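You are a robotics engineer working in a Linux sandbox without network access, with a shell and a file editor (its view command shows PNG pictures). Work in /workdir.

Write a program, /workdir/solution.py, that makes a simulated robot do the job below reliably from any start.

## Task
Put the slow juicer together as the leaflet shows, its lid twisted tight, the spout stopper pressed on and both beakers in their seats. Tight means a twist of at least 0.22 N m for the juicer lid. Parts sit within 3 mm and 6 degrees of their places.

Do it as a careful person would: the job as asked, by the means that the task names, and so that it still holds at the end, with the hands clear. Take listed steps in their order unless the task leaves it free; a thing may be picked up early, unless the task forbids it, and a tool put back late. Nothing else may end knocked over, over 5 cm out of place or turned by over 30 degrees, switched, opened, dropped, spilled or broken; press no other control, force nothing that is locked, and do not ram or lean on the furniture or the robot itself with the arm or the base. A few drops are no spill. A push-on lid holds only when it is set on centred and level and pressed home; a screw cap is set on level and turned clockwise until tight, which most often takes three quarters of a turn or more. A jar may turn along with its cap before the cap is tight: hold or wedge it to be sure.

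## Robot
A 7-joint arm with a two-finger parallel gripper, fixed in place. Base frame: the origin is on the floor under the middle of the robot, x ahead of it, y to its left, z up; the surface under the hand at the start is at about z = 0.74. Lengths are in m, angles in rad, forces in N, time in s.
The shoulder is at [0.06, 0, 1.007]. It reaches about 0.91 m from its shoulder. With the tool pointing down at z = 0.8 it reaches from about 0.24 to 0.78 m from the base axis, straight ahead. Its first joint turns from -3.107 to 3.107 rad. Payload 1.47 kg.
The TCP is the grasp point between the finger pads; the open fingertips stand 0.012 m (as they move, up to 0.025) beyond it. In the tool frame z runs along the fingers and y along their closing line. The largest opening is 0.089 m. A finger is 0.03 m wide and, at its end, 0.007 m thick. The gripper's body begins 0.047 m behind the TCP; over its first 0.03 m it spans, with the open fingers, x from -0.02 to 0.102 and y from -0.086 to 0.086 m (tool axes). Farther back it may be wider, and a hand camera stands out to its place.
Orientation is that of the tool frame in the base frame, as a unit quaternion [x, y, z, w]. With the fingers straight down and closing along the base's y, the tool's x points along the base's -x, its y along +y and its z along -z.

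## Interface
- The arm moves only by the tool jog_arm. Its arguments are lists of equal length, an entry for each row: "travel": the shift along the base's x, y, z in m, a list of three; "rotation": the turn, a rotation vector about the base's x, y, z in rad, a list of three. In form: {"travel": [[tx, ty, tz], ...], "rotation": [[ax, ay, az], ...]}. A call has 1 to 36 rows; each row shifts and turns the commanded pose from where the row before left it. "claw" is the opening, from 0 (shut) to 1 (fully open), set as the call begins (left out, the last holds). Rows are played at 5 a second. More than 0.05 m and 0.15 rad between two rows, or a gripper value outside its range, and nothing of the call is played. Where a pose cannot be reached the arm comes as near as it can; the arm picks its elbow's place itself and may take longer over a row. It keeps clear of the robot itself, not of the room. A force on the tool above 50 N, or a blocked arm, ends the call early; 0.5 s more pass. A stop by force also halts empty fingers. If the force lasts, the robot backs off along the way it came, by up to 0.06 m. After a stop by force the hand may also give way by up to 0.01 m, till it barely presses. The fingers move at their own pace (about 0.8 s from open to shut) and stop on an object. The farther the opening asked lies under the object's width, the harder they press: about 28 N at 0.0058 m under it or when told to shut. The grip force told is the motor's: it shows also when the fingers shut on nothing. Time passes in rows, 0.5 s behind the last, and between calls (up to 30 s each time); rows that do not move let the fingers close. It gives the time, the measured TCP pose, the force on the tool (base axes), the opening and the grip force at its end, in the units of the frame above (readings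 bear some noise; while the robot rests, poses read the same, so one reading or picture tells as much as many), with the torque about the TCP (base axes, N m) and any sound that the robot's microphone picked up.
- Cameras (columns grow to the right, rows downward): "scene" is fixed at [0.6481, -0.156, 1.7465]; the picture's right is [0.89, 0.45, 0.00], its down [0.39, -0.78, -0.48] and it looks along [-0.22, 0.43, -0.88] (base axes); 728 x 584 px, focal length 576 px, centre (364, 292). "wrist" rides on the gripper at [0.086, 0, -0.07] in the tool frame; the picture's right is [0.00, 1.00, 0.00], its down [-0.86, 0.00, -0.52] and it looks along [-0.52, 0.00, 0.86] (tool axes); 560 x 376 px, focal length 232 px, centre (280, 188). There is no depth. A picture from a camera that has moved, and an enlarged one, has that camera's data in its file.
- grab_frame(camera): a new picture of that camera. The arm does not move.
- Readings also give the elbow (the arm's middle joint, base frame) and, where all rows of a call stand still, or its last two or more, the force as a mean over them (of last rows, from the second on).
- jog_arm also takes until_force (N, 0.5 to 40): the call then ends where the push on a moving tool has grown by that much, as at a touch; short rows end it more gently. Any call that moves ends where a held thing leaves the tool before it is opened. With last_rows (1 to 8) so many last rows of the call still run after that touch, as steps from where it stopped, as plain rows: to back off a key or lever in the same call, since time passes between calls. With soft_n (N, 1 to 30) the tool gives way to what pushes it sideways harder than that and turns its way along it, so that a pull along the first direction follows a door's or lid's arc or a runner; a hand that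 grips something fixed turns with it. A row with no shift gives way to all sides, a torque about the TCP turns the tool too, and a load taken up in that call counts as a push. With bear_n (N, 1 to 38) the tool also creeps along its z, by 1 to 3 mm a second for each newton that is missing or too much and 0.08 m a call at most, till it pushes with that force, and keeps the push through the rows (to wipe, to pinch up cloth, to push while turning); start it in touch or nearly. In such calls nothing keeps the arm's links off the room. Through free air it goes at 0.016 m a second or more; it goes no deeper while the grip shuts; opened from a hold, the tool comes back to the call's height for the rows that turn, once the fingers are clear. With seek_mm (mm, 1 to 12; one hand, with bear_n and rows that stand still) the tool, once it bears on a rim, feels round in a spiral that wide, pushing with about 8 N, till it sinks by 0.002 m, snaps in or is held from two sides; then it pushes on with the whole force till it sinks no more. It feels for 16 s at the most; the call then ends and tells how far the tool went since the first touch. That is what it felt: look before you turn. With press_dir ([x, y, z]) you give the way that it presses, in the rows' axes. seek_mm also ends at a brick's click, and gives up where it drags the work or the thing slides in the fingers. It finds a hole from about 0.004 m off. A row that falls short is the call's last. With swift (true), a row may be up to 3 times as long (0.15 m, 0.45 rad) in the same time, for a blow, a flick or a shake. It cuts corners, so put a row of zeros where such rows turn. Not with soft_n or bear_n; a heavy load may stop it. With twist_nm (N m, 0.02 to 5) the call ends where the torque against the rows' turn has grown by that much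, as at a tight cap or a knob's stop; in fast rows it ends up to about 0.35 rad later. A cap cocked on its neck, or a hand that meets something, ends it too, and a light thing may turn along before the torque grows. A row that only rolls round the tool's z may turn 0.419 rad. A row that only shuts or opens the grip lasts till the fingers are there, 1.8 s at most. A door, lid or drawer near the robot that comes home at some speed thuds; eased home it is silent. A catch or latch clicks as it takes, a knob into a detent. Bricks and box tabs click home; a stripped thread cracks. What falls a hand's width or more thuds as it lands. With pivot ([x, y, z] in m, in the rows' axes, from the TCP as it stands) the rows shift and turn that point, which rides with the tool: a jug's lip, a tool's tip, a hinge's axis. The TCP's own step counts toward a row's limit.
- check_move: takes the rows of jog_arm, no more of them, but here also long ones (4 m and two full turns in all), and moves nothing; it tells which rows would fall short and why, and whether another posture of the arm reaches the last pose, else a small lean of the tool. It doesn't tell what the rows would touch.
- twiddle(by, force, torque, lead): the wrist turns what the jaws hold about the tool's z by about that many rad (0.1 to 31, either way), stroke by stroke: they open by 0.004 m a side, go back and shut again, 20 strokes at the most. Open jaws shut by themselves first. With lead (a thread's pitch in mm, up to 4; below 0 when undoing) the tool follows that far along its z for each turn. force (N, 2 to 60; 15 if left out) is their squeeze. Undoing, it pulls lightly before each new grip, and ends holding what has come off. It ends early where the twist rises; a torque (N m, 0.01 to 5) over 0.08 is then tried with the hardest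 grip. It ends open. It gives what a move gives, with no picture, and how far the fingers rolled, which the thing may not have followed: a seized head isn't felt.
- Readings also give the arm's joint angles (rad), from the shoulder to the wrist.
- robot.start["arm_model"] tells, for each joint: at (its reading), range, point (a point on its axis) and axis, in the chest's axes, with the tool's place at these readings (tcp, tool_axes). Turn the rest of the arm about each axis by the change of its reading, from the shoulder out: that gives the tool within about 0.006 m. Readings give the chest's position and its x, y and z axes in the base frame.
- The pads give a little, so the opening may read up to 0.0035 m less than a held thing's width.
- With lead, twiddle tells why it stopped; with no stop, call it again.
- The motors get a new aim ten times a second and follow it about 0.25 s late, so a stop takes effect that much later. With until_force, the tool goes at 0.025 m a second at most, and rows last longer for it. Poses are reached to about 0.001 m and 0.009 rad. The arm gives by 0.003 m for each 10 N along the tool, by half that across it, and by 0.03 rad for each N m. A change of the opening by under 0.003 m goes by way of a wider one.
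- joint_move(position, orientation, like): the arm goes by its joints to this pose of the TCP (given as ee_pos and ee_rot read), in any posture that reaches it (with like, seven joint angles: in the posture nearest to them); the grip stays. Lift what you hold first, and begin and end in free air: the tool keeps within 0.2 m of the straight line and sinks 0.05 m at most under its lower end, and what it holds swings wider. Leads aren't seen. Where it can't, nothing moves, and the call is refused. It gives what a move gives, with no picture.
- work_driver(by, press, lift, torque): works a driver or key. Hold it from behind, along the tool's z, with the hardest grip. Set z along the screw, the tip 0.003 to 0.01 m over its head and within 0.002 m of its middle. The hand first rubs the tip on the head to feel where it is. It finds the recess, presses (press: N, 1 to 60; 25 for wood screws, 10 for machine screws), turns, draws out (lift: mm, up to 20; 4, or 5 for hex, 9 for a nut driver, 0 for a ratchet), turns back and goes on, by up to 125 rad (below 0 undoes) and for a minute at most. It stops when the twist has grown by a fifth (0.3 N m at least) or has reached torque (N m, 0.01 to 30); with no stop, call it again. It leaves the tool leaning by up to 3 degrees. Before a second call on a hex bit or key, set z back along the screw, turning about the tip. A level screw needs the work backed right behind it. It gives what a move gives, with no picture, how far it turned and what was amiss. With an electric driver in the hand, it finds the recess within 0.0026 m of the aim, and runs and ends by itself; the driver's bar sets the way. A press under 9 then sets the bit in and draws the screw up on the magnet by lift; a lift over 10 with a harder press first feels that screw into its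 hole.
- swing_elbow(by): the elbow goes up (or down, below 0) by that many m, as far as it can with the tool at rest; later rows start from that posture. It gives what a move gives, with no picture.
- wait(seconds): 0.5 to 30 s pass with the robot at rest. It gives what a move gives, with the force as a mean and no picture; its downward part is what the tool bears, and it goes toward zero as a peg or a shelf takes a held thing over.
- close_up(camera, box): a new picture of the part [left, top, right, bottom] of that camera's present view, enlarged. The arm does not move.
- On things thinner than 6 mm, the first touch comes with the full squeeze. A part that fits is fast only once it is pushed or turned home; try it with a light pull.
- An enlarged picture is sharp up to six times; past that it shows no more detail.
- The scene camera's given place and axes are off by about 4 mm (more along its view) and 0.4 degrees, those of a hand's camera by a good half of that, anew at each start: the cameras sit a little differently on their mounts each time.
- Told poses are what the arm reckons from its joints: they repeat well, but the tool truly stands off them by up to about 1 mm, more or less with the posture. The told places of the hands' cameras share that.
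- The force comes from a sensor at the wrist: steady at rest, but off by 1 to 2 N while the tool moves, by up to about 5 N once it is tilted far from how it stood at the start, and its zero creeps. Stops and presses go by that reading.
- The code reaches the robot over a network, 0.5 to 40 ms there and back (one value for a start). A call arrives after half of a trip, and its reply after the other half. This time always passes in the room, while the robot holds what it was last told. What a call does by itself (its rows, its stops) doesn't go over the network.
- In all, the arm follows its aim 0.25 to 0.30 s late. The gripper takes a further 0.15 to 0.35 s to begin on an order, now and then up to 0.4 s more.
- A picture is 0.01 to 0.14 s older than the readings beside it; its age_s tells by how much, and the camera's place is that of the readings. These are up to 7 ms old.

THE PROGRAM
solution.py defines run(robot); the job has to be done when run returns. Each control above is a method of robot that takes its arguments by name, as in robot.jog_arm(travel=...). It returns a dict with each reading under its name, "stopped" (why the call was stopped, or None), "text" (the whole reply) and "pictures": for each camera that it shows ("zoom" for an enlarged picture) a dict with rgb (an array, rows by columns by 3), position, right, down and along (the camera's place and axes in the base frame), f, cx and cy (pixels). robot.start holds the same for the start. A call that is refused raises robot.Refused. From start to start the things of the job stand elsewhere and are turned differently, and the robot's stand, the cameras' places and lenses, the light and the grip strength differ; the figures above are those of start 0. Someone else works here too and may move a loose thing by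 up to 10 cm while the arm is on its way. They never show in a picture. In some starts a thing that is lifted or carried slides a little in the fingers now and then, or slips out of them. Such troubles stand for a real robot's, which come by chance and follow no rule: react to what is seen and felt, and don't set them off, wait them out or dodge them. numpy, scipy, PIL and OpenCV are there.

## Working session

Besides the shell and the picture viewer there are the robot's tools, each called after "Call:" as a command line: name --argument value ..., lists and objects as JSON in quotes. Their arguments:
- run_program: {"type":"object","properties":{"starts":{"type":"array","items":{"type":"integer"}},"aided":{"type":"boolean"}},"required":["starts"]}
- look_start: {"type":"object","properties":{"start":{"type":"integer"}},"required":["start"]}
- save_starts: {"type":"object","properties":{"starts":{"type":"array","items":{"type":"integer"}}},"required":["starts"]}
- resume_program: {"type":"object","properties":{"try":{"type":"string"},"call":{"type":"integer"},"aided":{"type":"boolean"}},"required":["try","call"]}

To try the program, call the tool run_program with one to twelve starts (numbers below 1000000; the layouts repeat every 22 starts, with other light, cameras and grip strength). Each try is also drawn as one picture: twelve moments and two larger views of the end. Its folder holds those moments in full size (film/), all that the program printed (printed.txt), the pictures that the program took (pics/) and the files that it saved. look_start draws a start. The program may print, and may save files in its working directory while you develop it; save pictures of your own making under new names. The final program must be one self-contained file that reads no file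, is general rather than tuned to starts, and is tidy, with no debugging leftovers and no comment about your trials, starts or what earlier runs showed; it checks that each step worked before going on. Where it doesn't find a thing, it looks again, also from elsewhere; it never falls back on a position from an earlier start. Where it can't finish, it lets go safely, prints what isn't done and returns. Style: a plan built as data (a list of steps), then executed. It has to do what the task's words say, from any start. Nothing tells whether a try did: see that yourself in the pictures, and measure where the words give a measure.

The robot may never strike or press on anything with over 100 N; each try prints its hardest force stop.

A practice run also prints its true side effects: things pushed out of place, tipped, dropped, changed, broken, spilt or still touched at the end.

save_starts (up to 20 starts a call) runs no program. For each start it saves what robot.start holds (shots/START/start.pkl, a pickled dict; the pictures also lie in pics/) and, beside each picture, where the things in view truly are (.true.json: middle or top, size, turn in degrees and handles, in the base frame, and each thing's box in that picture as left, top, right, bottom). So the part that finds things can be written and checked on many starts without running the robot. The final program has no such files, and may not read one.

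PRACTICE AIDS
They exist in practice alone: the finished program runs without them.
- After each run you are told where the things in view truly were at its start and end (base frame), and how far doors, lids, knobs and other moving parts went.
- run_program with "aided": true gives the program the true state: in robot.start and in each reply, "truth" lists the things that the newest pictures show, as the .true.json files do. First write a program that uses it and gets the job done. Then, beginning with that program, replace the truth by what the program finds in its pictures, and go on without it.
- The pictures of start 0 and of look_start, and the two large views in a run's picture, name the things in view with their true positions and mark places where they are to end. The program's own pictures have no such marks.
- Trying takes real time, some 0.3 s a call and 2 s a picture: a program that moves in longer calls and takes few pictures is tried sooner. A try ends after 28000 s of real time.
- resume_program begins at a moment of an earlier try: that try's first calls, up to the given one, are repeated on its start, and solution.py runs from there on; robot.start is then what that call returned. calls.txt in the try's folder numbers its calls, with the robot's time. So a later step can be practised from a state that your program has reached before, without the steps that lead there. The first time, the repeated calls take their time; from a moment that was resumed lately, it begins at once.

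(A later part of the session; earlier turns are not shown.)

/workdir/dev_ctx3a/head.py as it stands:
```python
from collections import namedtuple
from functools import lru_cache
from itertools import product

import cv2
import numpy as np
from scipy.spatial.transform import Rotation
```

```bash
cd /workdir; ls; wc -l dev/*.py; cat build.sh
```

```text
build.sh
c.sh
dev
dev_ctx3a
lg.sh
lint.py
mont.py
pics
runs
shots
solution.py
start0
sub.py
tmp
   25 dev/aid.py
  206 dev/arm.py
   74 dev/bench.py
  255 dev/geom.py
   10 dev/head.py
   81 dev/hunt.py
  382 dev/job.py
    6 dev/lib.py
   41 dev/off.py
   53 dev/parts.py
   51 dev/plan.py
   48 dev/spy.py
  202 dev/vision.py
  140 dev/ways.py
   36 dev/x0.py
   26 dev/x1.py
 1636 total
#!/bin/bash
# usage: build.sh            -> final build ;  build.sh dev [RESUME_STATE|-] [LASTSTEP] -> logging build
cd /workdir/dev; cat head.py geom.py vision.py parts.py plan.py arm.py bench.py hunt.py ways.py job.py > /tmp/sol.py
if [ "$1" = dev ]; then cat spy.py aid.py >> /tmp/sol.py; r=None; [ -n "$2" ] && [ "$2" != - ] && r="'$(realpath /workdir/$2)'"; echo "RESUME = $r; LASTSTEP = ${3:-99}" >> /tmp/sol.py
else sed -i '/self\.note(/d' /tmp/sol.py; fi
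cp /tmp/sol.py /workdir/solution.py; python /workdir/lint.py; wc -l /workdir/solution.py
```

```bash
cd /workdir/dev; cat head.py geom.py vision.py
```

```text
from collections import namedtuple
from copy import copy
from functools import lru_cache
from itertools import product
from operator import itemgetter

import cv2
import numpy as np
from scipy.spatial.transform import Rotation

# ---------------------------------------------------------------- geometry

MM = 1e-3
UP = np.array([0.0, 0.0, 1.0])


def unit(v):
    return v / np.maximum(np.linalg.norm(v, axis=-1, keepdims=True), 1e-12)


def turn(rotvec):
    return Rotation.from_rotvec(rotvec).as_matrix()


def rotvec(R):
    return Rotation.from_matrix(R).as_rotvec()


def wrap(angle):
    return (angle + np.pi) % (2 * np.pi) - np.pi


def pose(position=(0, 0, 0), R=np.eye(3)):
    T = np.eye(4)
    T[:3, :3], T[:3, 3] = R, position
    return T


def upright(position, yaw=0.0):
    return pose(position, turn([0, 0, yaw]))


HALF_TURN = upright((0, 0, 0), np.pi)


def inverse(T):
    return pose(-T[:3, :3].T @ T[:3, 3], T[:3, :3].T)


def apply(T, points):
    return np.asarray(points) @ T[:3, :3].T + T[:3, 3]


def shifted(T, offset):
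    return pose(T[:3, 3] + offset, T[:3, :3])


def nudged(T, change, frame):
    """T after a shift and a turn (six numbers) given in the axes of frame, about its origin."""
    return frame @ pose(change[:3], turn(change[3:])) @ inverse(frame) @ T


def apart(A, B):
    return float(np.linalg.norm((B - A)[:3, 3]))


def angle_between(A, B):
    return float(np.linalg.norm(rotvec(B[:3, :3] @ A[:3, :3].T)))


def between(A, B, share):
    return pose(A[:3, 3] + share * (B - A)[:3, 3], turn(share * rotvec(B[:3, :3] @ A[:3, :3].T)) @ A[:3, :3])


def yaw_of(T):
    return float(np.arctan2(T[1, 0], T[0, 0]))


def lean_of(T):
    return float(np.arccos(np.clip(T[2, 2], -1, 1)))


class Outline:
    """A polygon (given in mm) with a table of signed distances."""

    def __init__(self, corners):
        p = np.array(corners, float) * MM
        self.points = p = p if cv2.contourArea(np.float32(corners), oriented=True) > 0 else p[::-1]
        along = np.roll(p, -1, 0) - p
        self.normals = unit(np.c_[along[:, 1], -along[:, 0]])
        self.sharp = np.sum(self.normals * np.roll(self.normals, 1, 0), 1) < np.cos(np.radians(50))
        self.cell = max(0.2 * MM, np.ptp(p, axis=0).max() / 600)
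        self.low, self.high = p.min(0) - 10 * MM, p.max(0) + 10 * MM
        self.table = None

    def distance(self, q):
        if self.table is None:
            width, height = ((self.high - self.low) / self.cell).astype(int) + 2
            inside = np.zeros((height, width), np.uint8)
            cv2.fillPoly(inside, [np.round((self.points - self.low) / self.cell * 16).astype(np.int32)], 1, shift=4)
            spread = [cv2.distanceTransform(m, cv2.DIST_L2, cv2.DIST_MASK_PRECISE) for m in (1 - inside, inside)]
            self.table = (spread[0] - spread[1] + inside) * self.cell
        near = np.clip(q, self.low, self.high)
        index = np.round((near - self.low) / self.cell).astype(int)
        return self.table[index[..., 1], index[..., 0]] + np.linalg.norm(q - near, axis=-1)


class Turned:
    """A solid of revolution about an upright axis; its section is given as (radius, height) in mm."""

    def __init__(self, section, x=0.0, clear=False, drawn=True):
        self.outline = Outline(section)
        self.centre = np.array([x * MM, 0.0, 0.0])
        self.clear, self.drawn = clear, drawn
        self.solid = Outline([(r if r > 0 else -9, z) for r, z in section])

    def distance(self, points):
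        p = points - self.centre
        return self.solid.distance(np.stack([np.hypot(p[..., 0], p[..., 1]), p[..., 2]], -1))

    def surface(self, step):
        out = []
        corners = self.outline.points
        for a, b in zip(corners, np.roll(corners, -1, 0)):
            for r, z in np.linspace(a, b, int(np.linalg.norm(b - a) / step) + 1, endpoint=False):
                t = np.linspace(0, 2 * np.pi, int(2 * np.pi * r / step) + 1, endpoint=False)
                out.append(np.c_[r * np.cos(t), r * np.sin(t), np.full(len(t), z)])
        return np.concatenate(out) + self.centre

    def edges(self, eye, step):
        """Points and tangents of the creases and outlines that an eye at this place can expect."""
        eye = eye - self.centre
        corners, normals = self.outline.points, self.outline.normals
        points, tangents = [], []
        for i, (r, z) in enumerate(corners):
            if r > 0:
                t = np.linspace(0, 2 * np.pi, max(24, int(2 * np.pi * r / step)), endpoint=False)
                out = np.c_[np.cos(t), np.sin(t), np.zeros(len(t))]
                p = r * out + z * UP
                a, b = (np.sum((n[0] * out + n[1] * UP) * (eye - p), 1) for n in (normals[i - 1], normals[i]))
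                keep = (a * b < 0) | (self.outline.sharp[i] & (self.clear | (a > 0)))
                points.append(p[keep])
                tangents.append(np.cross(UP, out[keep]))
            (r2, z2), (nr, nz) = corners[(i + 1) % len(corners)], normals[i]
            if nr > 0.05:
                cos = (nr * r + nz * (z - eye[2])) / (nr * np.hypot(eye[0], eye[1]) + 1e-9)
                count = int(np.hypot(r2 - r, z2 - z) / step)
                for side in (-1, 1) if abs(cos) < 1 and count else ():
                    t = np.arctan2(eye[1], eye[0]) + side * np.arccos(cos)
                    a, b = (np.array([q * np.cos(t), q * np.sin(t), h]) for q, h in ((r, z), (r2, z2)))
                    points.append(a + np.outer((np.arange(count) + 0.5) / count, b - a))
                    tangents.append(np.tile(unit(b - a), (count, 1)))
        return np.concatenate(points) + self.centre, np.concatenate(tangents)


class Prism:
    """An upright prism over a polygon, between two heights (all in mm)."""

    def __init__(self, corners, bottom, top, clear=False, drawn=True):
        self.outline = Outline(corners)
        self.bottom, self.top = bottom * MM, top * MM
        self.clear, self.drawn = clear, drawn

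    def distance(self, points):
        a = self.outline.distance(points[..., :2])
        b = np.maximum(self.bottom - points[..., 2], points[..., 2] - self.top)
        return np.minimum(np.maximum(a, b), 0) + np.hypot(np.maximum(a, 0), np.maximum(b, 0))

    def surface(self, step):
        corners = self.outline.points
        rim = np.concatenate([np.linspace(a, b, int(np.linalg.norm(b - a) / step) + 1, endpoint=False)
                              for a, b in zip(corners, np.roll(corners, -1, 0))])
        grid = np.stack(np.meshgrid(*(np.arange(a, b, step) + step / 2 for a, b in
                                      zip(corners.min(0), corners.max(0)))), -1).reshape(-1, 2)
        grid = grid[self.outline.distance(grid) < 0]
        layers = [(rim, z) for z in np.linspace(self.bottom, self.top, int((self.top - self.bottom) / step) + 2)]
        return np.concatenate([np.c_[xy, np.full(len(xy), z)] for xy, z in
                               layers + [(grid, self.bottom), (grid, self.top)]])

    def edges(self, eye, step):
        corners, normals = self.outline.points, self.outline.normals
        facing = np.sum(normals * (eye[:2] - corners), 1) > 0
        lines = []
        for i, (a, b) in enumerate(zip(corners, np.roll(corners, -1, 0))):
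            for z, seen in ((self.top, eye[2] > self.top), (self.bottom, eye[2] < self.bottom)):
                if seen or facing[i] or self.clear:
                    lines.append((np.r_[a, z], np.r_[b, z]))
            if facing[i] != facing[i - 1] or (self.outline.sharp[i] and (facing[i] or self.clear)):
                lines.append((np.r_[a, self.bottom], np.r_[a, self.top]))
        points, tangents = [np.zeros((0, 3))], [np.zeros((0, 3))]
        for a, b in lines:
            count = max(1, int(np.linalg.norm(b - a) / step))
            points.append(a + np.outer((np.arange(count) + 0.5) / count, b - a))
            tangents.append(np.tile(unit(b - a), (count, 1)))
        return np.concatenate(points), np.concatenate(tangents)


class Laid:
    """A solid moved to another pose."""

    def __init__(self, solid, T):
        self.solid, self.T, self.back = solid, T, inverse(T)
        self.clear, self.drawn = solid.clear, solid.drawn

    def distance(self, points):
        return self.solid.distance(apply(self.back, points))

    def surface(self, step):
        return apply(self.T, self.solid.surface(step))

    def edges(self, eye, step):
        points, tangents = self.solid.edges(apply(self.back, eye), step)
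        return apply(self.T, points), tangents @ self.T[:3, :3].T


def slab(corners, half_width, **look):
    """A prism that lies along x, over a polygon in (y, z)."""
    return Laid(Prism(corners, -half_width, half_width, **look), pose(R=np.eye(3)[:, [1, 2, 0]]))


def block(x0, x1, y0, y1, bottom, top, **look):
    return Prism([(x0, y0), (x1, y0), (x1, y1), (x0, y1)], bottom, top, **look)


class Shape:
    """A rigid thing made of solids."""

    def __init__(self, *solids):
        self.solids = solids
        self._surfaces = {}
        points = self.surface(8 * MM)
        self.middle, self.half = (points.min(0) + points.max(0)) / 2, np.ptp(points, axis=0) / 2
        self.radius = float(np.linalg.norm(points - self.middle, axis=1).max())
        self.height = float(points[:, 2].max())

    def surface(self, step):
        if step not in self._surfaces:
            self._surfaces[step] = np.concatenate([s.surface(step) for s in self.solids])
        return self._surfaces[step]

    def distance(self, points):
        return np.min([s.distance(points) for s in self.solids], 0)

    def edges(self, eye, step):
        points, tangents = (np.concatenate(a) for a in zip(*(s.edges(eye, step) for s in self.solids if s.drawn)))
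        return points, tangents

    def hides(self, points, eye, margin):
        """Which points are hidden from the eye by the opaque solids, grown by margin."""
        opaque = [s for s in self.solids if not s.clear]
        hidden = np.zeros(len(points), bool)
        ways, lengths = unit(eye - points), np.linalg.norm(eye - points, axis=1)
        nearest = np.sum((self.middle - points) * ways, 1)
        chord = (self.radius + 2 * MM) ** 2 - np.sum((self.middle - points) ** 2, 1) + nearest ** 2
        chord = np.sqrt(np.maximum(chord, 0))
        gone, end = np.maximum(nearest - chord, 0.5 * MM), np.minimum(nearest + chord, lengths - 5 * MM)
        busy = np.flatnonzero((gone < end) & bool(opaque))
        while len(busy):
            at = points[busy] + ways[busy] * gone[busy, None]
            room = np.min([s.distance(at) for s in opaque], 0) - margin
            hidden[busy] = room < 0
            gone[busy] += np.maximum(0.7 * room, 1.0 * MM)
            busy = busy[(room >= 0) & (gone[busy] < end[busy])]
        return hidden

# ---------------------------------------------------------------- pictures

CAMERA_MOUNT = pose([0.0856, 0.0, -0.0693], turn([0, -0.5436, 0]) @ turn([0, 0, np.pi / 2]))


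class View:
    """A picture with the pose of its camera; hand and blinds list (shape, pose) of what may hide a thing."""

    def __init__(self, picture, correction=np.eye(4)):
        axes = Rotation.from_matrix(np.c_[picture["right"], picture["down"], picture["along"]]).as_matrix()
        self.told = pose(picture["position"], axes)
        self.camera = self.told @ correction
        self.tool = self.told @ inverse(CAMERA_MOUNT)
        self.f = picture["f"]
        self.centre = np.array([picture["cx"], picture["cy"]]) - 0.5
        self.rgb = np.asarray(picture["rgb"], np.float32)
        self.size = np.array(self.rgb.shape[1::-1])
        self.hand, self.blinds = [], []
        r, g, b = np.moveaxis(np.sqrt(self.rgb + 4), -1, 0)
        self.tones = cv2.GaussianBlur(np.dstack([(r + g + b) / 3, 2 * (r - g), 2 * (b - g)]), (0, 0), 0.8)
        self._slopes = {}

    @property
    def eye(self):
        return self.camera[:3, 3]

    def project(self, points, camera=None):
        camera = self.camera if camera is None else camera
        p = (points - camera[:3, 3]) @ camera[:3, :3]
        return self.centre + self.f * p[..., :2] / np.maximum(p[..., 2:], 1e-3)

    def contains(self, pixels, border=0):
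        return np.all((pixels >= border) & (pixels <= self.size - 1 - border), -1)

    def scale(self, point):
        """Pixels per metre at this point."""
        return self.f / np.maximum((point - self.eye) @ self.camera[:3, 2], 0.02)

    def slopes(self, blur):
        """How the tones change along the columns and along the rows."""
        blur = round(blur * 2) / 2
        if blur not in self._slopes:
            smooth = cv2.GaussianBlur(self.tones, (0, 0), blur)
            self._slopes[blur] = [cv2.Sobel(smooth, -1, *d, scale=np.hypot(blur, 1.5) * 2.5 / 8)
                                  for d in ((1, 0), (0, 1))]
        return self._slopes[blur]

    def trace(self, shape, T, step=None):
        """The edge points of a shape that this view should show (in the shape's frame), with their normals."""
        eye = apply(inverse(T), self.eye)
        step = step or max(5 / self.scale(apply(T, shape.middle)), shape.radius / 60)
        points, tangents = shape.edges(eye, step)
        keep = self.contains(self.project(apply(T, points)), 4)
        keep[keep] = ~shape.hides(points[keep], eye, -0.3 * MM)
        for other, place in self.hand + self.blinds:
            into = inverse(place)
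            keep[keep] = ~other.hides(apply(into @ T, points[keep]), apply(into, self.eye), 0.8 * MM)
        points, tangents = points[keep], tangents[keep]
        ahead = unit(self.project(apply(T, points + 0.2 * MM * tangents)) - self.project(apply(T, points)))
        return points, np.c_[-ahead[:, 1], ahead[:, 0]]

    def match(self, pixels, normals, reach):
        """The edge next to each pixel along its normal: where it is and how sure that is."""
        if not len(pixels):
            return pixels, np.zeros(0)
        across = np.arange(-int(reach) - 3, int(reach) + 3.1, 0.5)
        tangents = np.c_[normals[:, 1], -normals[:, 0]]
        middle = pixels[:, None] + across[:, None] * normals[:, None]
        profile = np.mean([sample(self.tones, middle + k * tangents[:, None]) for k in (-4, -2, 0, 2, 4)], 0)
        rise = np.linalg.norm(profile[:, 4:] - profile[:, :-4], axis=2)
        across = across[3:-3]
        left, mid, right = rise[:, :-2], rise[:, 1:-1], rise[:, 2:]
        sure = mid ** 2 / (mid ** 2 + FAINT ** 2)
        merit = np.where((mid >= left) & (mid > right), sure * mid ** 0.3 * np.exp(-(across / reach) ** 2), 0)
        rows, best = np.arange(len(pixels)), merit.argmax(1)
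        left, mid, right = left[rows, best], mid[rows, best], right[rows, best]
        offset = across[best] + np.clip(0.25 * (right - left) / np.maximum(2 * mid - left - right, 1e-6), -0.5, 0.5)
        return pixels + offset[:, None] * normals, np.where(merit[rows, best] > 0, sure[rows, best], 0)


FAINT = 0.2


def sample(image, pixels):
    pixels = np.asarray(pixels, np.float32)
    return cv2.remap(image, pixels[..., 0], pixels[..., 1], cv2.INTER_LINEAR, borderMode=cv2.BORDER_REPLICATE)


def edge_scores(view, shape, T, candidates, blur):
    """How well the shape's edges lie on the picture's at each candidate pose near T."""
    points, normals = view.trace(shape, T)
    if len(points) < 10:
        return np.zeros(len(candidates))
    some = slice(None, None, len(points) // 350 + 1)
    points, normals = points[some], normals[some].astype(np.float32)
    du, dv = view.slopes(max(0.5, blur * view.scale(apply(T, shape.middle))))
    scores = []
    for chunk in np.array_split(candidates, len(candidates) // 1000 + 1):
        pixels = view.project(points @ chunk[:, :3, :3].transpose(0, 2, 1) + chunk[:, None, :3, 3])
        a, b = sample(du, pixels), sample(dv, pixels)
        across = np.linalg.norm(a * normals[:, :1] + b * normals[:, 1:], axis=2)
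        along = np.linalg.norm(a * normals[:, 1:] - b * normals[:, :1], axis=2)
        scores.append(np.mean((across - along) / (across + along + 3 * FAINT) * view.contains(pixels), 1))
    return np.concatenate(scores)


def peaks(places, scores, distance, count):
    """The indices of the best scores whose places lie at least this far from each other."""
    found, scores = [], np.array(scores, float)
    while len(found) < count and np.isfinite(scores.max(initial=-np.inf)):
        found.append(scores.argmax())
        scores[np.linalg.norm(places - places[found[-1]], axis=1) < distance] = -np.inf
    return found


def search(views, shape, T, frame, spans):
    """The best few poses on a grid round T, and the grid's step; spans are shifts and turns in the axes of frame."""
    lever = max(np.linalg.norm(apply(T, shape.middle) - frame[:3, 3]), 0.7 * shape.radius)
    steps = np.r_[[1.0 * MM] * 3, [1.0 * MM / lever] * 3]
    while np.prod(2 * np.round(spans / steps) + 1) > 9000:
        steps *= 1.1
    grid = np.array(list(product(*(range(-n, n + 1) for n in np.round(spans / steps).astype(int)))))
    moves = np.tile(np.eye(4), (len(grid), 1, 1))
    moves[:, :3, :3], moves[:, :3, 3] = turn((grid * steps)[:, 3:]), (grid * steps)[:, :3]
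    candidates = frame @ moves @ inverse(frame) @ T
    scores = sum(edge_scores(view, shape, T, candidates, 0.4 * steps[0]) for view in views)
    return candidates[peaks(grid, scores, 1.9, 3)], steps[0]


def edge_terms(views, shape, poses, reach):
    """Matches the shape's edges in each view at its pose.

    Gives their misfit (m) as a function of the shape's pose and the cameras', their weights and the reach that was used.
    """
    terms, weights, reaches = [], [], []
    for view, T in zip(views, poses):
        points, normals = view.trace(shape, T)
        scale = view.scale(apply(T, shape.middle))
        found, sure = view.match(view.project(apply(T, points)), normals, max(reach * scale, 1.5))
        terms.append((view, points, found, normals / scale))
        weights.append(sure)
        reaches.append(max(reach, 1.5 / scale))

    def misfit(place, correction=None):
        cameras = [view.camera if correction is None else view.told @ correction for view in views]
        return np.concatenate([np.sum((view.project(apply(place, points), camera) - found) * across, 1)
                               for (view, points, found, across), camera in zip(terms, cameras)])

    return misfit, np.concatenate(weights), max(reaches)


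def solve(misfits, weights, reach, sigmas, start):
    """Robust least squares: the numbers that fit best, each held near zero by its sigma."""
    x = start.copy()
    free = np.flatnonzero(sigmas)
    for _ in range(3):
        r = misfits(x)
        J = np.stack([(misfits(x + 1e-5 * np.eye(len(x))[i]) - r) / 1e-5 for i in free], 1)
        w = weights / (1 + (r / (0.3 * reach)) ** 2) ** 2 / (1.0 * MM) ** 2
        prior = 1 / sigmas[free] ** 2
        x[free] -= np.linalg.solve(J.T @ (J * w[:, None]) + np.diag(prior), J.T @ (w * r) + prior * x[free])
    return x


def refine(views, shape, T, frame, sigmas, reaches=(2 * MM, 1.2 * MM, 0.7 * MM)):
    """The pose near T whose edges fit the views best, and the share of its edges that were found.

    The shape may look a little larger or smaller than it is, so its size says little about its distance.
    """
    x, sigmas = np.zeros(7), np.r_[sigmas, 0.2 * MM / shape.radius]

    def placed(numbers):
        return nudged(T, numbers[:6], frame) @ pose(-numbers[6] * shape.middle, (1 + numbers[6]) * np.eye(3))

    for reach in reaches:
        misfit, weights, reach = edge_terms(views, shape, [placed(np.r_[x[:6], 0])] * len(views), reach)
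        if len(weights) < 12:
            return T, 0.0
        x = solve(lambda numbers: misfit(placed(numbers)), weights, reach, sigmas, x)
    return nudged(T, x[:6], frame), float(np.mean(weights * (np.abs(misfit(placed(x))) < 0.5 * reach)))


def calibrate(views, shape, poses, T):
    """Fits the camera's true place on its mount to views of one thing on the table, each showing it at its pose.

    Gives the median misfit, the correction of the camera's told pose, and the thing's true pose, which lies near T.
    """
    views = [copy(view) for view in views]
    sigmas = np.r_[[4 * MM] * 3, [0.004] * 3, 20 * MM, 20 * MM, 0.5 * MM, 0, 0, 0.1]
    misfit, weights, _ = edge_terms(views, shape, poses, 1.0 * MM)

    def unpack(numbers):
        return nudged(T, numbers[6:], T), pose(numbers[:3], turn(numbers[3:6]))

    x = np.zeros(12)
    for reach in (30 * MM, 1.5 * MM, 1.0 * MM, 0.7 * MM):
        x = solve(lambda numbers: misfit(*unpack(numbers)), weights, reach, sigmas, x)
        fitted, correction = unpack(x)
        for view in views:
            view.camera = view.told @ correction
        misfit, weights, _ = edge_terms(views, shape, [fitted] * len(views), min(reach, 1.5 * MM))
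    return float(np.median(np.abs(misfit(fitted)))), correction, fitted
```

```bash
cd /workdir/dev; cat parts.py plan.py arm.py
```

```text
# ---------------------------------------------------------------- the things (sizes in mm)

TABLE = 0.74


def arc(radius, start, end, count, centre=(0, 0)):
    return [(centre[0] + radius * np.cos(t), centre[1] + radius * np.sin(t))
            for t in np.radians(np.linspace(start, end, count + 1))]


def mirrored(corners):
    return [(x, -y) for x, y in corners[::-1]]


def tube(inner, outer, bottom, top, **look):
    return Turned([(inner, bottom), (outer, bottom), (outer, top), (inner, top)], **look)


def beaker(**look):
    return Shape(Turned([(0, 0), (31.7, 0), (36, 80), (33, 80), (29, 4), (0, 4)], **look))


PLATE = arc(43, 0, 90, 4, (108.3, 20.4)) + arc(30.6, 90, 180, 4, (-120.7, 32.8))
COLLAR = arc(61.3, 13.7, 159.9, 8) + arc(53.7, 159.9, 13.7, 8)
BASE = Shape(tube(0, 61.2, 13, 115.5), Prism(PLATE + mirrored(PLATE), 3, 13), tube(0, 5.7, 115.5, 151),
             Prism(COLLAR, 115.5, 123.6), Prism(mirrored(COLLAR), 115.5, 123.6),
             tube(33.3, 36.6, 12.8, 13.1, x=106.3), tube(33.3, 36.6, 12.8, 13.1, x=-106.3))
PULP_BEAKER = beaker()
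JUICE_BEAKER = beaker(clear=True)
SIEVE = Shape(Turned([(0, 0), (20, 0), (28, 19), (38, 19), (38, 21.2), (29.4, 21.2), (29.4, 31), (26.3, 31),
                      (26.3, 21), (18.3, 1.5), (0, 1.5)]))
BOWL = Shape(Turned([(0, 0), (52.6, 0), (53, 55), (49.7, 55), (49.2, 5.3), (0, 5.3)], clear=True),
             block(-83.8, -51.7, -16.6, 16.6, 0, 19.7), tube(6.8, 9.7, 5.3, 19),
             block(-89.8, -83.8, 13.6, 16.8, 0, 21.5), block(-89.8, -83.8, -16.8, -13.6, 0, 21.5),
             block(-93.7, -89.8, 9.3, 16.8, 0, 21.5), block(-93.7, -89.8, -16.8, -9.3, 0, 21.5),
             block(50, 97.8, -11.3, 11.3, 0, 15.8, clear=True), tube(0, 5.4, 15.8, 26, x=85.9))
STOPPER = Shape(Turned([(0, 0), (10.4, 0), (10.4, 19), (9.2, 20), (0, 20)]))
GATE = Shape(block(-2, 2, -13, 13, 0, 36))
STAND = Shape(block(3, 20, -20, 20, 0, 13), block(-20, -3, -20, 20, 0, 13), block(-3, 3, -20, 20, 0, 4, drawn=False))
RING = Shape(tube(10.5, 16, 0, 12))
CAGE = Shape(tube(43, 47, 55, 66), tube(37.8, 47, 0, 6))
BASKET = Shape(Turned([(17, 0), (29.6, 0), (38.7, 63), (40.7, 63), (40.7, 82), (37.4, 82), (37.4, 63), (36, 63),
                       (26.6, 4), (17, 4)]))
AUGER = Shape(Turned([(0, 52), (18, 52), (22.4, 58.4), (8.7, 66.3), (8.7, 82.9), (7.4, 84.2), (0, 84.2)]),
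              Turned([(0, 0), (20, 0), (25, 8), (30, 49), (22.3, 53), (22.3, 58), (0, 58)], drawn=False))
LID = Shape(Turned([(0, 0), (57, 0), (57, 12), (53.5, 12), (53.5, 62.8), (20, 62.8), (20, 100), (16, 100),
                    (16, 59.5), (0, 59.5)], clear=True))
HOPPER = Shape(Turned([(20.3, 0), (24.2, 0), (24.2, 15), (45, 40), (42, 40), (21.5, 17.4), (15.7, 17.4),
                       (15.7, 14.5), (20.3, 14.5)]))
PUSHER = Shape(Turned([(0, 0), (13, 0), (14.4, 1.5), (14.4, 45.4), (19, 45.4), (19, 48), (10.9, 48), (10.9, 84),
                       (9, 86), (0, 86)]))
LEAFLET = Shape(slab([(-95, 0), (-94, 0), (57, 263), (56, 264)], 212, drawn=False),
                slab([(-95, 0), (95, 0), (56.7, 264)], 212))

# ---------------------------------------------------------------- the plan

# A grip closes on a width, between two heights. With a radius it pinches a wall there, which may slope outward.
Grip = namedtuple("Grip", "width low high radius slope spare azimuths", defaults=(0, 0, 7, (0,)))
# seen: the share of its edges that a picture has to show. turns: how many ways round it fits its seat.
# rest: how high its foot stands over the table.
Part = namedtuple("Part", "shape colours seen grip turns rest", defaults=(None, 24, 0))
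# seat: the part's place on its carrier (x, z). entry: how far over that it first meets other parts.
Step = namedtuple("Step", "action part carrier seat entry", defaults=(None, None, None))

BOWL_WALL = [side + angle for angle in range(-75, 76, 15) for side in (0, 180)]
PARTS = {
    "base": Part(BASE, ["cream", "black"], 0.42, turns=1),
    "leaflet": Part(LEAFLET, ["print"], 0.7, turns=1),
    "stand": Part(STAND, ["paper", "paper"], 0.5, turns=2),
    "pulp beaker": Part(PULP_BEAKER, ["black"], 0.6, Grip(71, 52, 80)),
    "juice beaker": Part(JUICE_BEAKER, ["teal"], 0.42, Grip(71, 52, 80)),
    "sieve": Part(SIEVE, ["green"], 0.55, Grip(58.8, 22.7, 31)),
    "bowl": Part(BOWL, ["teal", "black"], 0.35, Grip(5.8, 27, 55, radius=50, azimuths=BOWL_WALL), turns=1),
    "stopper": Part(STOPPER, ["orange"], 0.6, Grip(20.8, 5, 19, spare=6)),
    "gate": Part(GATE, ["yellow"], 0.6, Grip(26, 21.5, 36, spare=6), turns=2, rest=4),
    "ring": Part(RING, ["red"], 0.55, Grip(32, 4.5, 12, spare=3.5)),
    "cage": Part(CAGE, ["green", "green"], 0.42, Grip(6.8, 53, 66, radius=43.6, spare=5)),
    "basket": Part(BASKET, ["black"], 0.5, Grip(81.4, 68.5, 82)),
    "auger": Part(AUGER, ["brown"], 0.36, Grip(17.2, 69.5, 83)),
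    "lid": Part(LID, ["teal"], 0.38, Grip(40, 72, 100)),
    "hopper": Part(HOPPER, ["cream"], 0.55, Grip(5, 25, 40, radius=29.6, slope=41, spare=5)),
    "pusher": Part(PUSHER, ["black"], 0.5, Grip(21.8, 66, 85, spare=5)),
}

PLAN = [
    Step("spot", "leaflet"),
    Step("measure", "base"),
    Step("survey", "the table"),
    Step("set in", "pulp beaker", "base", (-106.3, 13), 3),
    Step("set in", "juice beaker", "base", (106.3, 13), 3),
    Step("set in", "sieve", "juice beaker", (0, 62), 18),
    Step("set in", "bowl", "base", (0, 115), 36),
    Step("press on", "stopper", "bowl", (85.9, 15.8), 11),
    Step("set in", "gate", "bowl", (-86.8, 4), 18),
    Step("set in", "ring", "bowl", (0, 5.3), 50),
    Step("set in", "cage", "bowl", (0, 5.3), 50),
    Step("set in", "basket", "bowl", (0, 5.3), 66),
    Step("set in", "auger", "basket", (0, 14), 68),
    Step("set in", "lid", "bowl", (0, 51.5), 52),
    Step("tighten", "lid", "bowl", (0, 47.4)),
    Step("set in", "hopper", "lid", (0, 85.5), 15),
    Step("set in", "pusher", "hopper", (0, -27.3), 68),
    Step("stand clear", "of the juicer"),
]
# ---------------------------------------------------------------- hand and arm

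SHOULDER = np.array([0.06, 0.0, 1.007])
UPPER_ARM, FOREARM = 0.2977, 0.3512
FULL_GAP = 0.089
PAD_HALF_WIDTH = 15.5 * MM
DOWN = np.diag([1.0, -1.0, -1.0])

PALM = (Laid(Prism([(-21, -47), (21, -47), (38, -153), (-38, -153)], -52, 52), pose(R=turn([np.pi / 2, 0, 0]))),
        tube(0, 40, -250, -153), block(76, 108, -13, 13, -96, -62, clear=True),
        block(36, 80, -5, 5, -124, -85, clear=True),
        block(-56, -33, -20, 20, -117, -77))


class Trouble(Exception):
    """A step did not go as planned and has to be taken up again."""


def fingertip(gap):
    """How far the fingertips stand beyond the TCP at this opening."""
    return (np.sqrt(55 ** 2 - (gap / MM / 2 - 8.9) ** 2) - 30) * MM


@lru_cache(None)
def hand_at(gap_mm):
    h, t = gap_mm / 2, fingertip(gap_mm * MM) / MM
    swing = np.arcsin(35.5 / 55) - np.arcsin((h - 8.9) / 55)
    y, z = 35 + 52 * np.cos(swing) - 22 * np.sin(swing), -90 + 52 * np.sin(swing) + 22 * np.cos(swing)
    outlines = [([(h, t), (h + 7, t), (h + 7, t - 38), (h, t - 38)], 15.5),
                ([(h + 7, t - 7), (h + 14, t - 7), (h + 16, t - 38), (h + 7, t - 38)], 13),
                ([(h + 3, t - 38), (h + 18, t - 38), (y, z + 3), (y, z - 5), (35, -90), (14, -75)], 14)]
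    return Shape(*PALM, *(slab([(side * a, b) for a, b in corners], half)
                          for corners, half in outlines for side in (1, -1)))


def hand(gap):
    return hand_at(int(np.clip(round(gap / MM), 0, 89)))


def bearing(point):
    return float(np.arctan2(point[1] - SHOULDER[1], point[0] - SHOULDER[0]))


def span(point):
    return float(np.hypot(point[0] - SHOULDER[0], point[1] - SHOULDER[1]))


Posture = namedtuple("Posture", "elbow wrist stretch bend roll")


def posture(T):
    """How the arm stands, elbow up, with its tool at T."""
    z = T[:3, 2]
    flange = T[:3, 3] - 0.247 * z - SHOULDER
    forearm = flange
    for _ in range(5):
        out = unit(forearm - (forearm @ z) * z)
        wrist = flange - 0.076 * out
        stretch = np.linalg.norm(wrist)
        d = np.clip(stretch, 0.1, UPPER_ARM + FOREARM - 1e-4)
        level = unit(wrist * [1, 1, 0])
        slope = np.arcsin(wrist[2] / stretch) - np.arccos((FOREARM ** 2 + d ** 2 - UPPER_ARM ** 2) / (2 * FOREARM * d))
        forearm = np.cos(slope - 0.2225) * level + np.sin(slope - 0.2225) * UP
    elbow = wrist - FOREARM * (np.cos(slope) * level + np.sin(slope) * UP)
    return Posture(elbow + SHOULDER, wrist + SHOULDER, stretch, np.arccos(forearm @ z),
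                   np.arctan2(out @ T[:3, 1] * -1, out @ T[:3, 0]))


def reachable(T):
    arm = posture(T)
    return 0.2 < arm.stretch < 0.64 and 0.22 < arm.bend < 2.7 and abs(arm.roll) < 2.85


def polar(T):
    """A tool pose as bearing, distance and height, with its lean and roll as seen along that bearing."""
    angle = bearing(T[:3, 3])
    R = turn([0, 0, -angle]) @ T[:3, :3] @ DOWN
    lean = unit(np.cross(UP, R[:, 2])) * np.arccos(np.clip(R[2, 2], -1, 1))
    return np.array([angle, span(T[:3, 3]), T[2, 3], lean[0], lean[1], yaw_of(turn(-lean) @ R)])


def from_polar(angle, distance, height, lean_x=0.0, lean_y=0.0, roll=0.0):
    position = [SHOULDER[0] + distance * np.cos(angle), SHOULDER[1] + distance * np.sin(angle), height]
    return pose(position, turn([0, 0, angle]) @ turn([lean_x, lean_y, 0]) @ turn([0, 0, roll]) @ DOWN)


def sweep(corners, step=0.04, twist=0.125):
    """Tool poses along a way through polar corners, starting and ending gently."""
    corners = np.array(corners)
    legs = np.diff(corners, axis=0)
    shift = np.linalg.norm(np.c_[legs[:, 0] * np.maximum(corners[1:, 1], corners[:-1, 1]), legs[:, 1:3]], axis=1)
    spin = np.hypot(legs[:, 0] + legs[:, 5], np.linalg.norm(legs[:, 3:5], axis=1))
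    poses = []
    for start, leg, rows in zip(corners, legs, np.maximum(shift / step, spin / twist)):
        if rows > 0.003:
            pace = np.r_[0.5, np.ones(int(np.ceil(rows - 1))), 0.5]
            poses += [from_polar(*(start + share * leg)) for share in np.cumsum(pace) / pace.sum()]
    return poses


def within_reach(T, height=None, distance=np.inf):
    """T at this height and no farther out than this, drawn in until the arm can reach it."""
    place = polar(T)
    place[1:3] = min(place[1], distance), place[2] if height is None else height
    while place[1] > 0.3 and posture(from_polar(*place)).stretch > 0.63:
        place[1] -= 5 * MM
    return from_polar(*place)


def body(tool, gap, step):
    """Points on the hand and along the forearm, and the radius that each one stands for."""
    arm = posture(tool)
    links = np.r_[np.linspace(apply(tool, [0, 0, -0.247]), arm.wrist, 3), np.linspace(arm.wrist, arm.elbow, 9)]
    skin = apply(tool, hand(gap).surface(step))
    return np.r_[skin, links], np.r_[np.zeros(len(skin)), np.full(len(links), 0.055)]


class Arm:
    """Moves the tool along given poses and takes the hand camera's pictures."""

    def __init__(self, robot):
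        self.robot = robot
        self.reading = robot.start
        self.correction = np.eye(4)
        self.offsets = []
        self.heard = ""
        self.rested = True
        self.wide = View(robot.start["pictures"]["wrist"])
        self.align(self.wide)
        self.aim = self.tool

    def told(self):
        return pose(self.reading["ee_pos"], Rotation.from_quat(self.reading["ee_rot"]).as_matrix())

    def align(self, view):
        """Keeps the readings of the tool's pose in step with the finer ones that come with pictures."""
        self.tool, told = view.tool, self.told()
        self.offsets.append(np.r_[view.tool[:3, 3] - told[:3, 3], rotvec(view.tool[:3, :3] @ told[:3, :3].T)])

    def take(self, reading, aim):
        """Takes in a reply. The joints stick a little, so the commanded pose is trusted more than one reading."""
        self.reading, self.rested = reading, False
        self.heard += " " + str(reading.get("heard") or "")
        offset, told = np.median(self.offsets, 0), self.told()
        self.tool = pose(told[:3, 3] + offset[:3], turn(offset[3:]) @ told[:3, :3])
        sound = not reading["stopped"] and apart(aim, self.tool) < 2.5 * MM
        self.aim = between(aim, self.tool, 0.3) if sound else self.tool

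    @property
    def gap(self):
        return self.reading["finger_gap"]

    @property
    def twist(self):
        return self.reading["moment"][2]

    def follow(self, poses, **how):
        """Plays the poses as rows; tells whether they ended at the force or the twist that was asked for."""
        for first in range(0, len(poses), 36):
            rows = [self.aim, *poses[first:first + 36]]
            self.take(self.robot.jog_arm(
                travel=[(b - a)[:3, 3].tolist() for a, b in zip(rows, rows[1:])],
                rotation=[rotvec(b[:3, :3] @ a[:3, :3].T).round(9).tolist() for a, b in zip(rows, rows[1:])],
                **how), rows[-1])
            if self.reading["stopped"]:
                if "asked" not in self.reading["stopped"]:
                    raise Trouble(self.reading["stopped"].split(";")[0])
                return True
        return False

    def line(self, goal, step=0.02, **how):
        rows = int(max(apart(self.aim, goal) / step, angle_between(self.aim, goal) / 0.08)) + 1
        return self.follow([between(self.aim, goal, (k + 1) / rows) for k in range(rows)], **how)

    def settle(self, goal):
        """Goes to a goal close by; a small bob frees the joints as long as the tool stands beside it."""
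        self.line(goal, 0.01)
        for _ in range(3):
            if np.linalg.norm((self.tool - goal)[:2, 3]) > 0.45 * MM:
                self.follow([shifted(goal, 4 * MM * UP), goal])

    def claw(self, gap):
        self.follow([self.aim], claw=float(np.clip(gap / FULL_GAP, 0, 1)))

    def overview(self):
        return View(self.robot.grab_frame(camera="scene")["pictures"]["scene"])

    def look(self, points=None):
        """A picture of the hand's camera, enlarged round these points if there are any."""
        if not self.rested:
            self.take(self.robot.wait(seconds=0.5), self.aim)
            self.rested = True
        if points is None:
            picture = self.robot.grab_frame(camera="wrist")["pictures"]["wrist"]
        else:
            whole = self.wide.size
            pixels = self.wide.project(points, self.tool @ CAMERA_MOUNT @ self.correction)
            low, high = (np.clip(p, 0, whole) for p in (pixels.min(0), pixels.max(0)))
            size = whole * np.clip(np.max((high - low + 16) / whole), 0.2, 1)
            corner = np.clip((low + high - size) / 2, 0, whole - size)
            box = [int(round(c)) for c in (*corner, *(corner + size))]
            picture = self.robot.close_up(camera="wrist", box=box)["pictures"]["zoom"]
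        view = View(picture, self.correction)
        self.align(view)
        view.hand = [(hand(self.gap), view.tool)]
        return view
```

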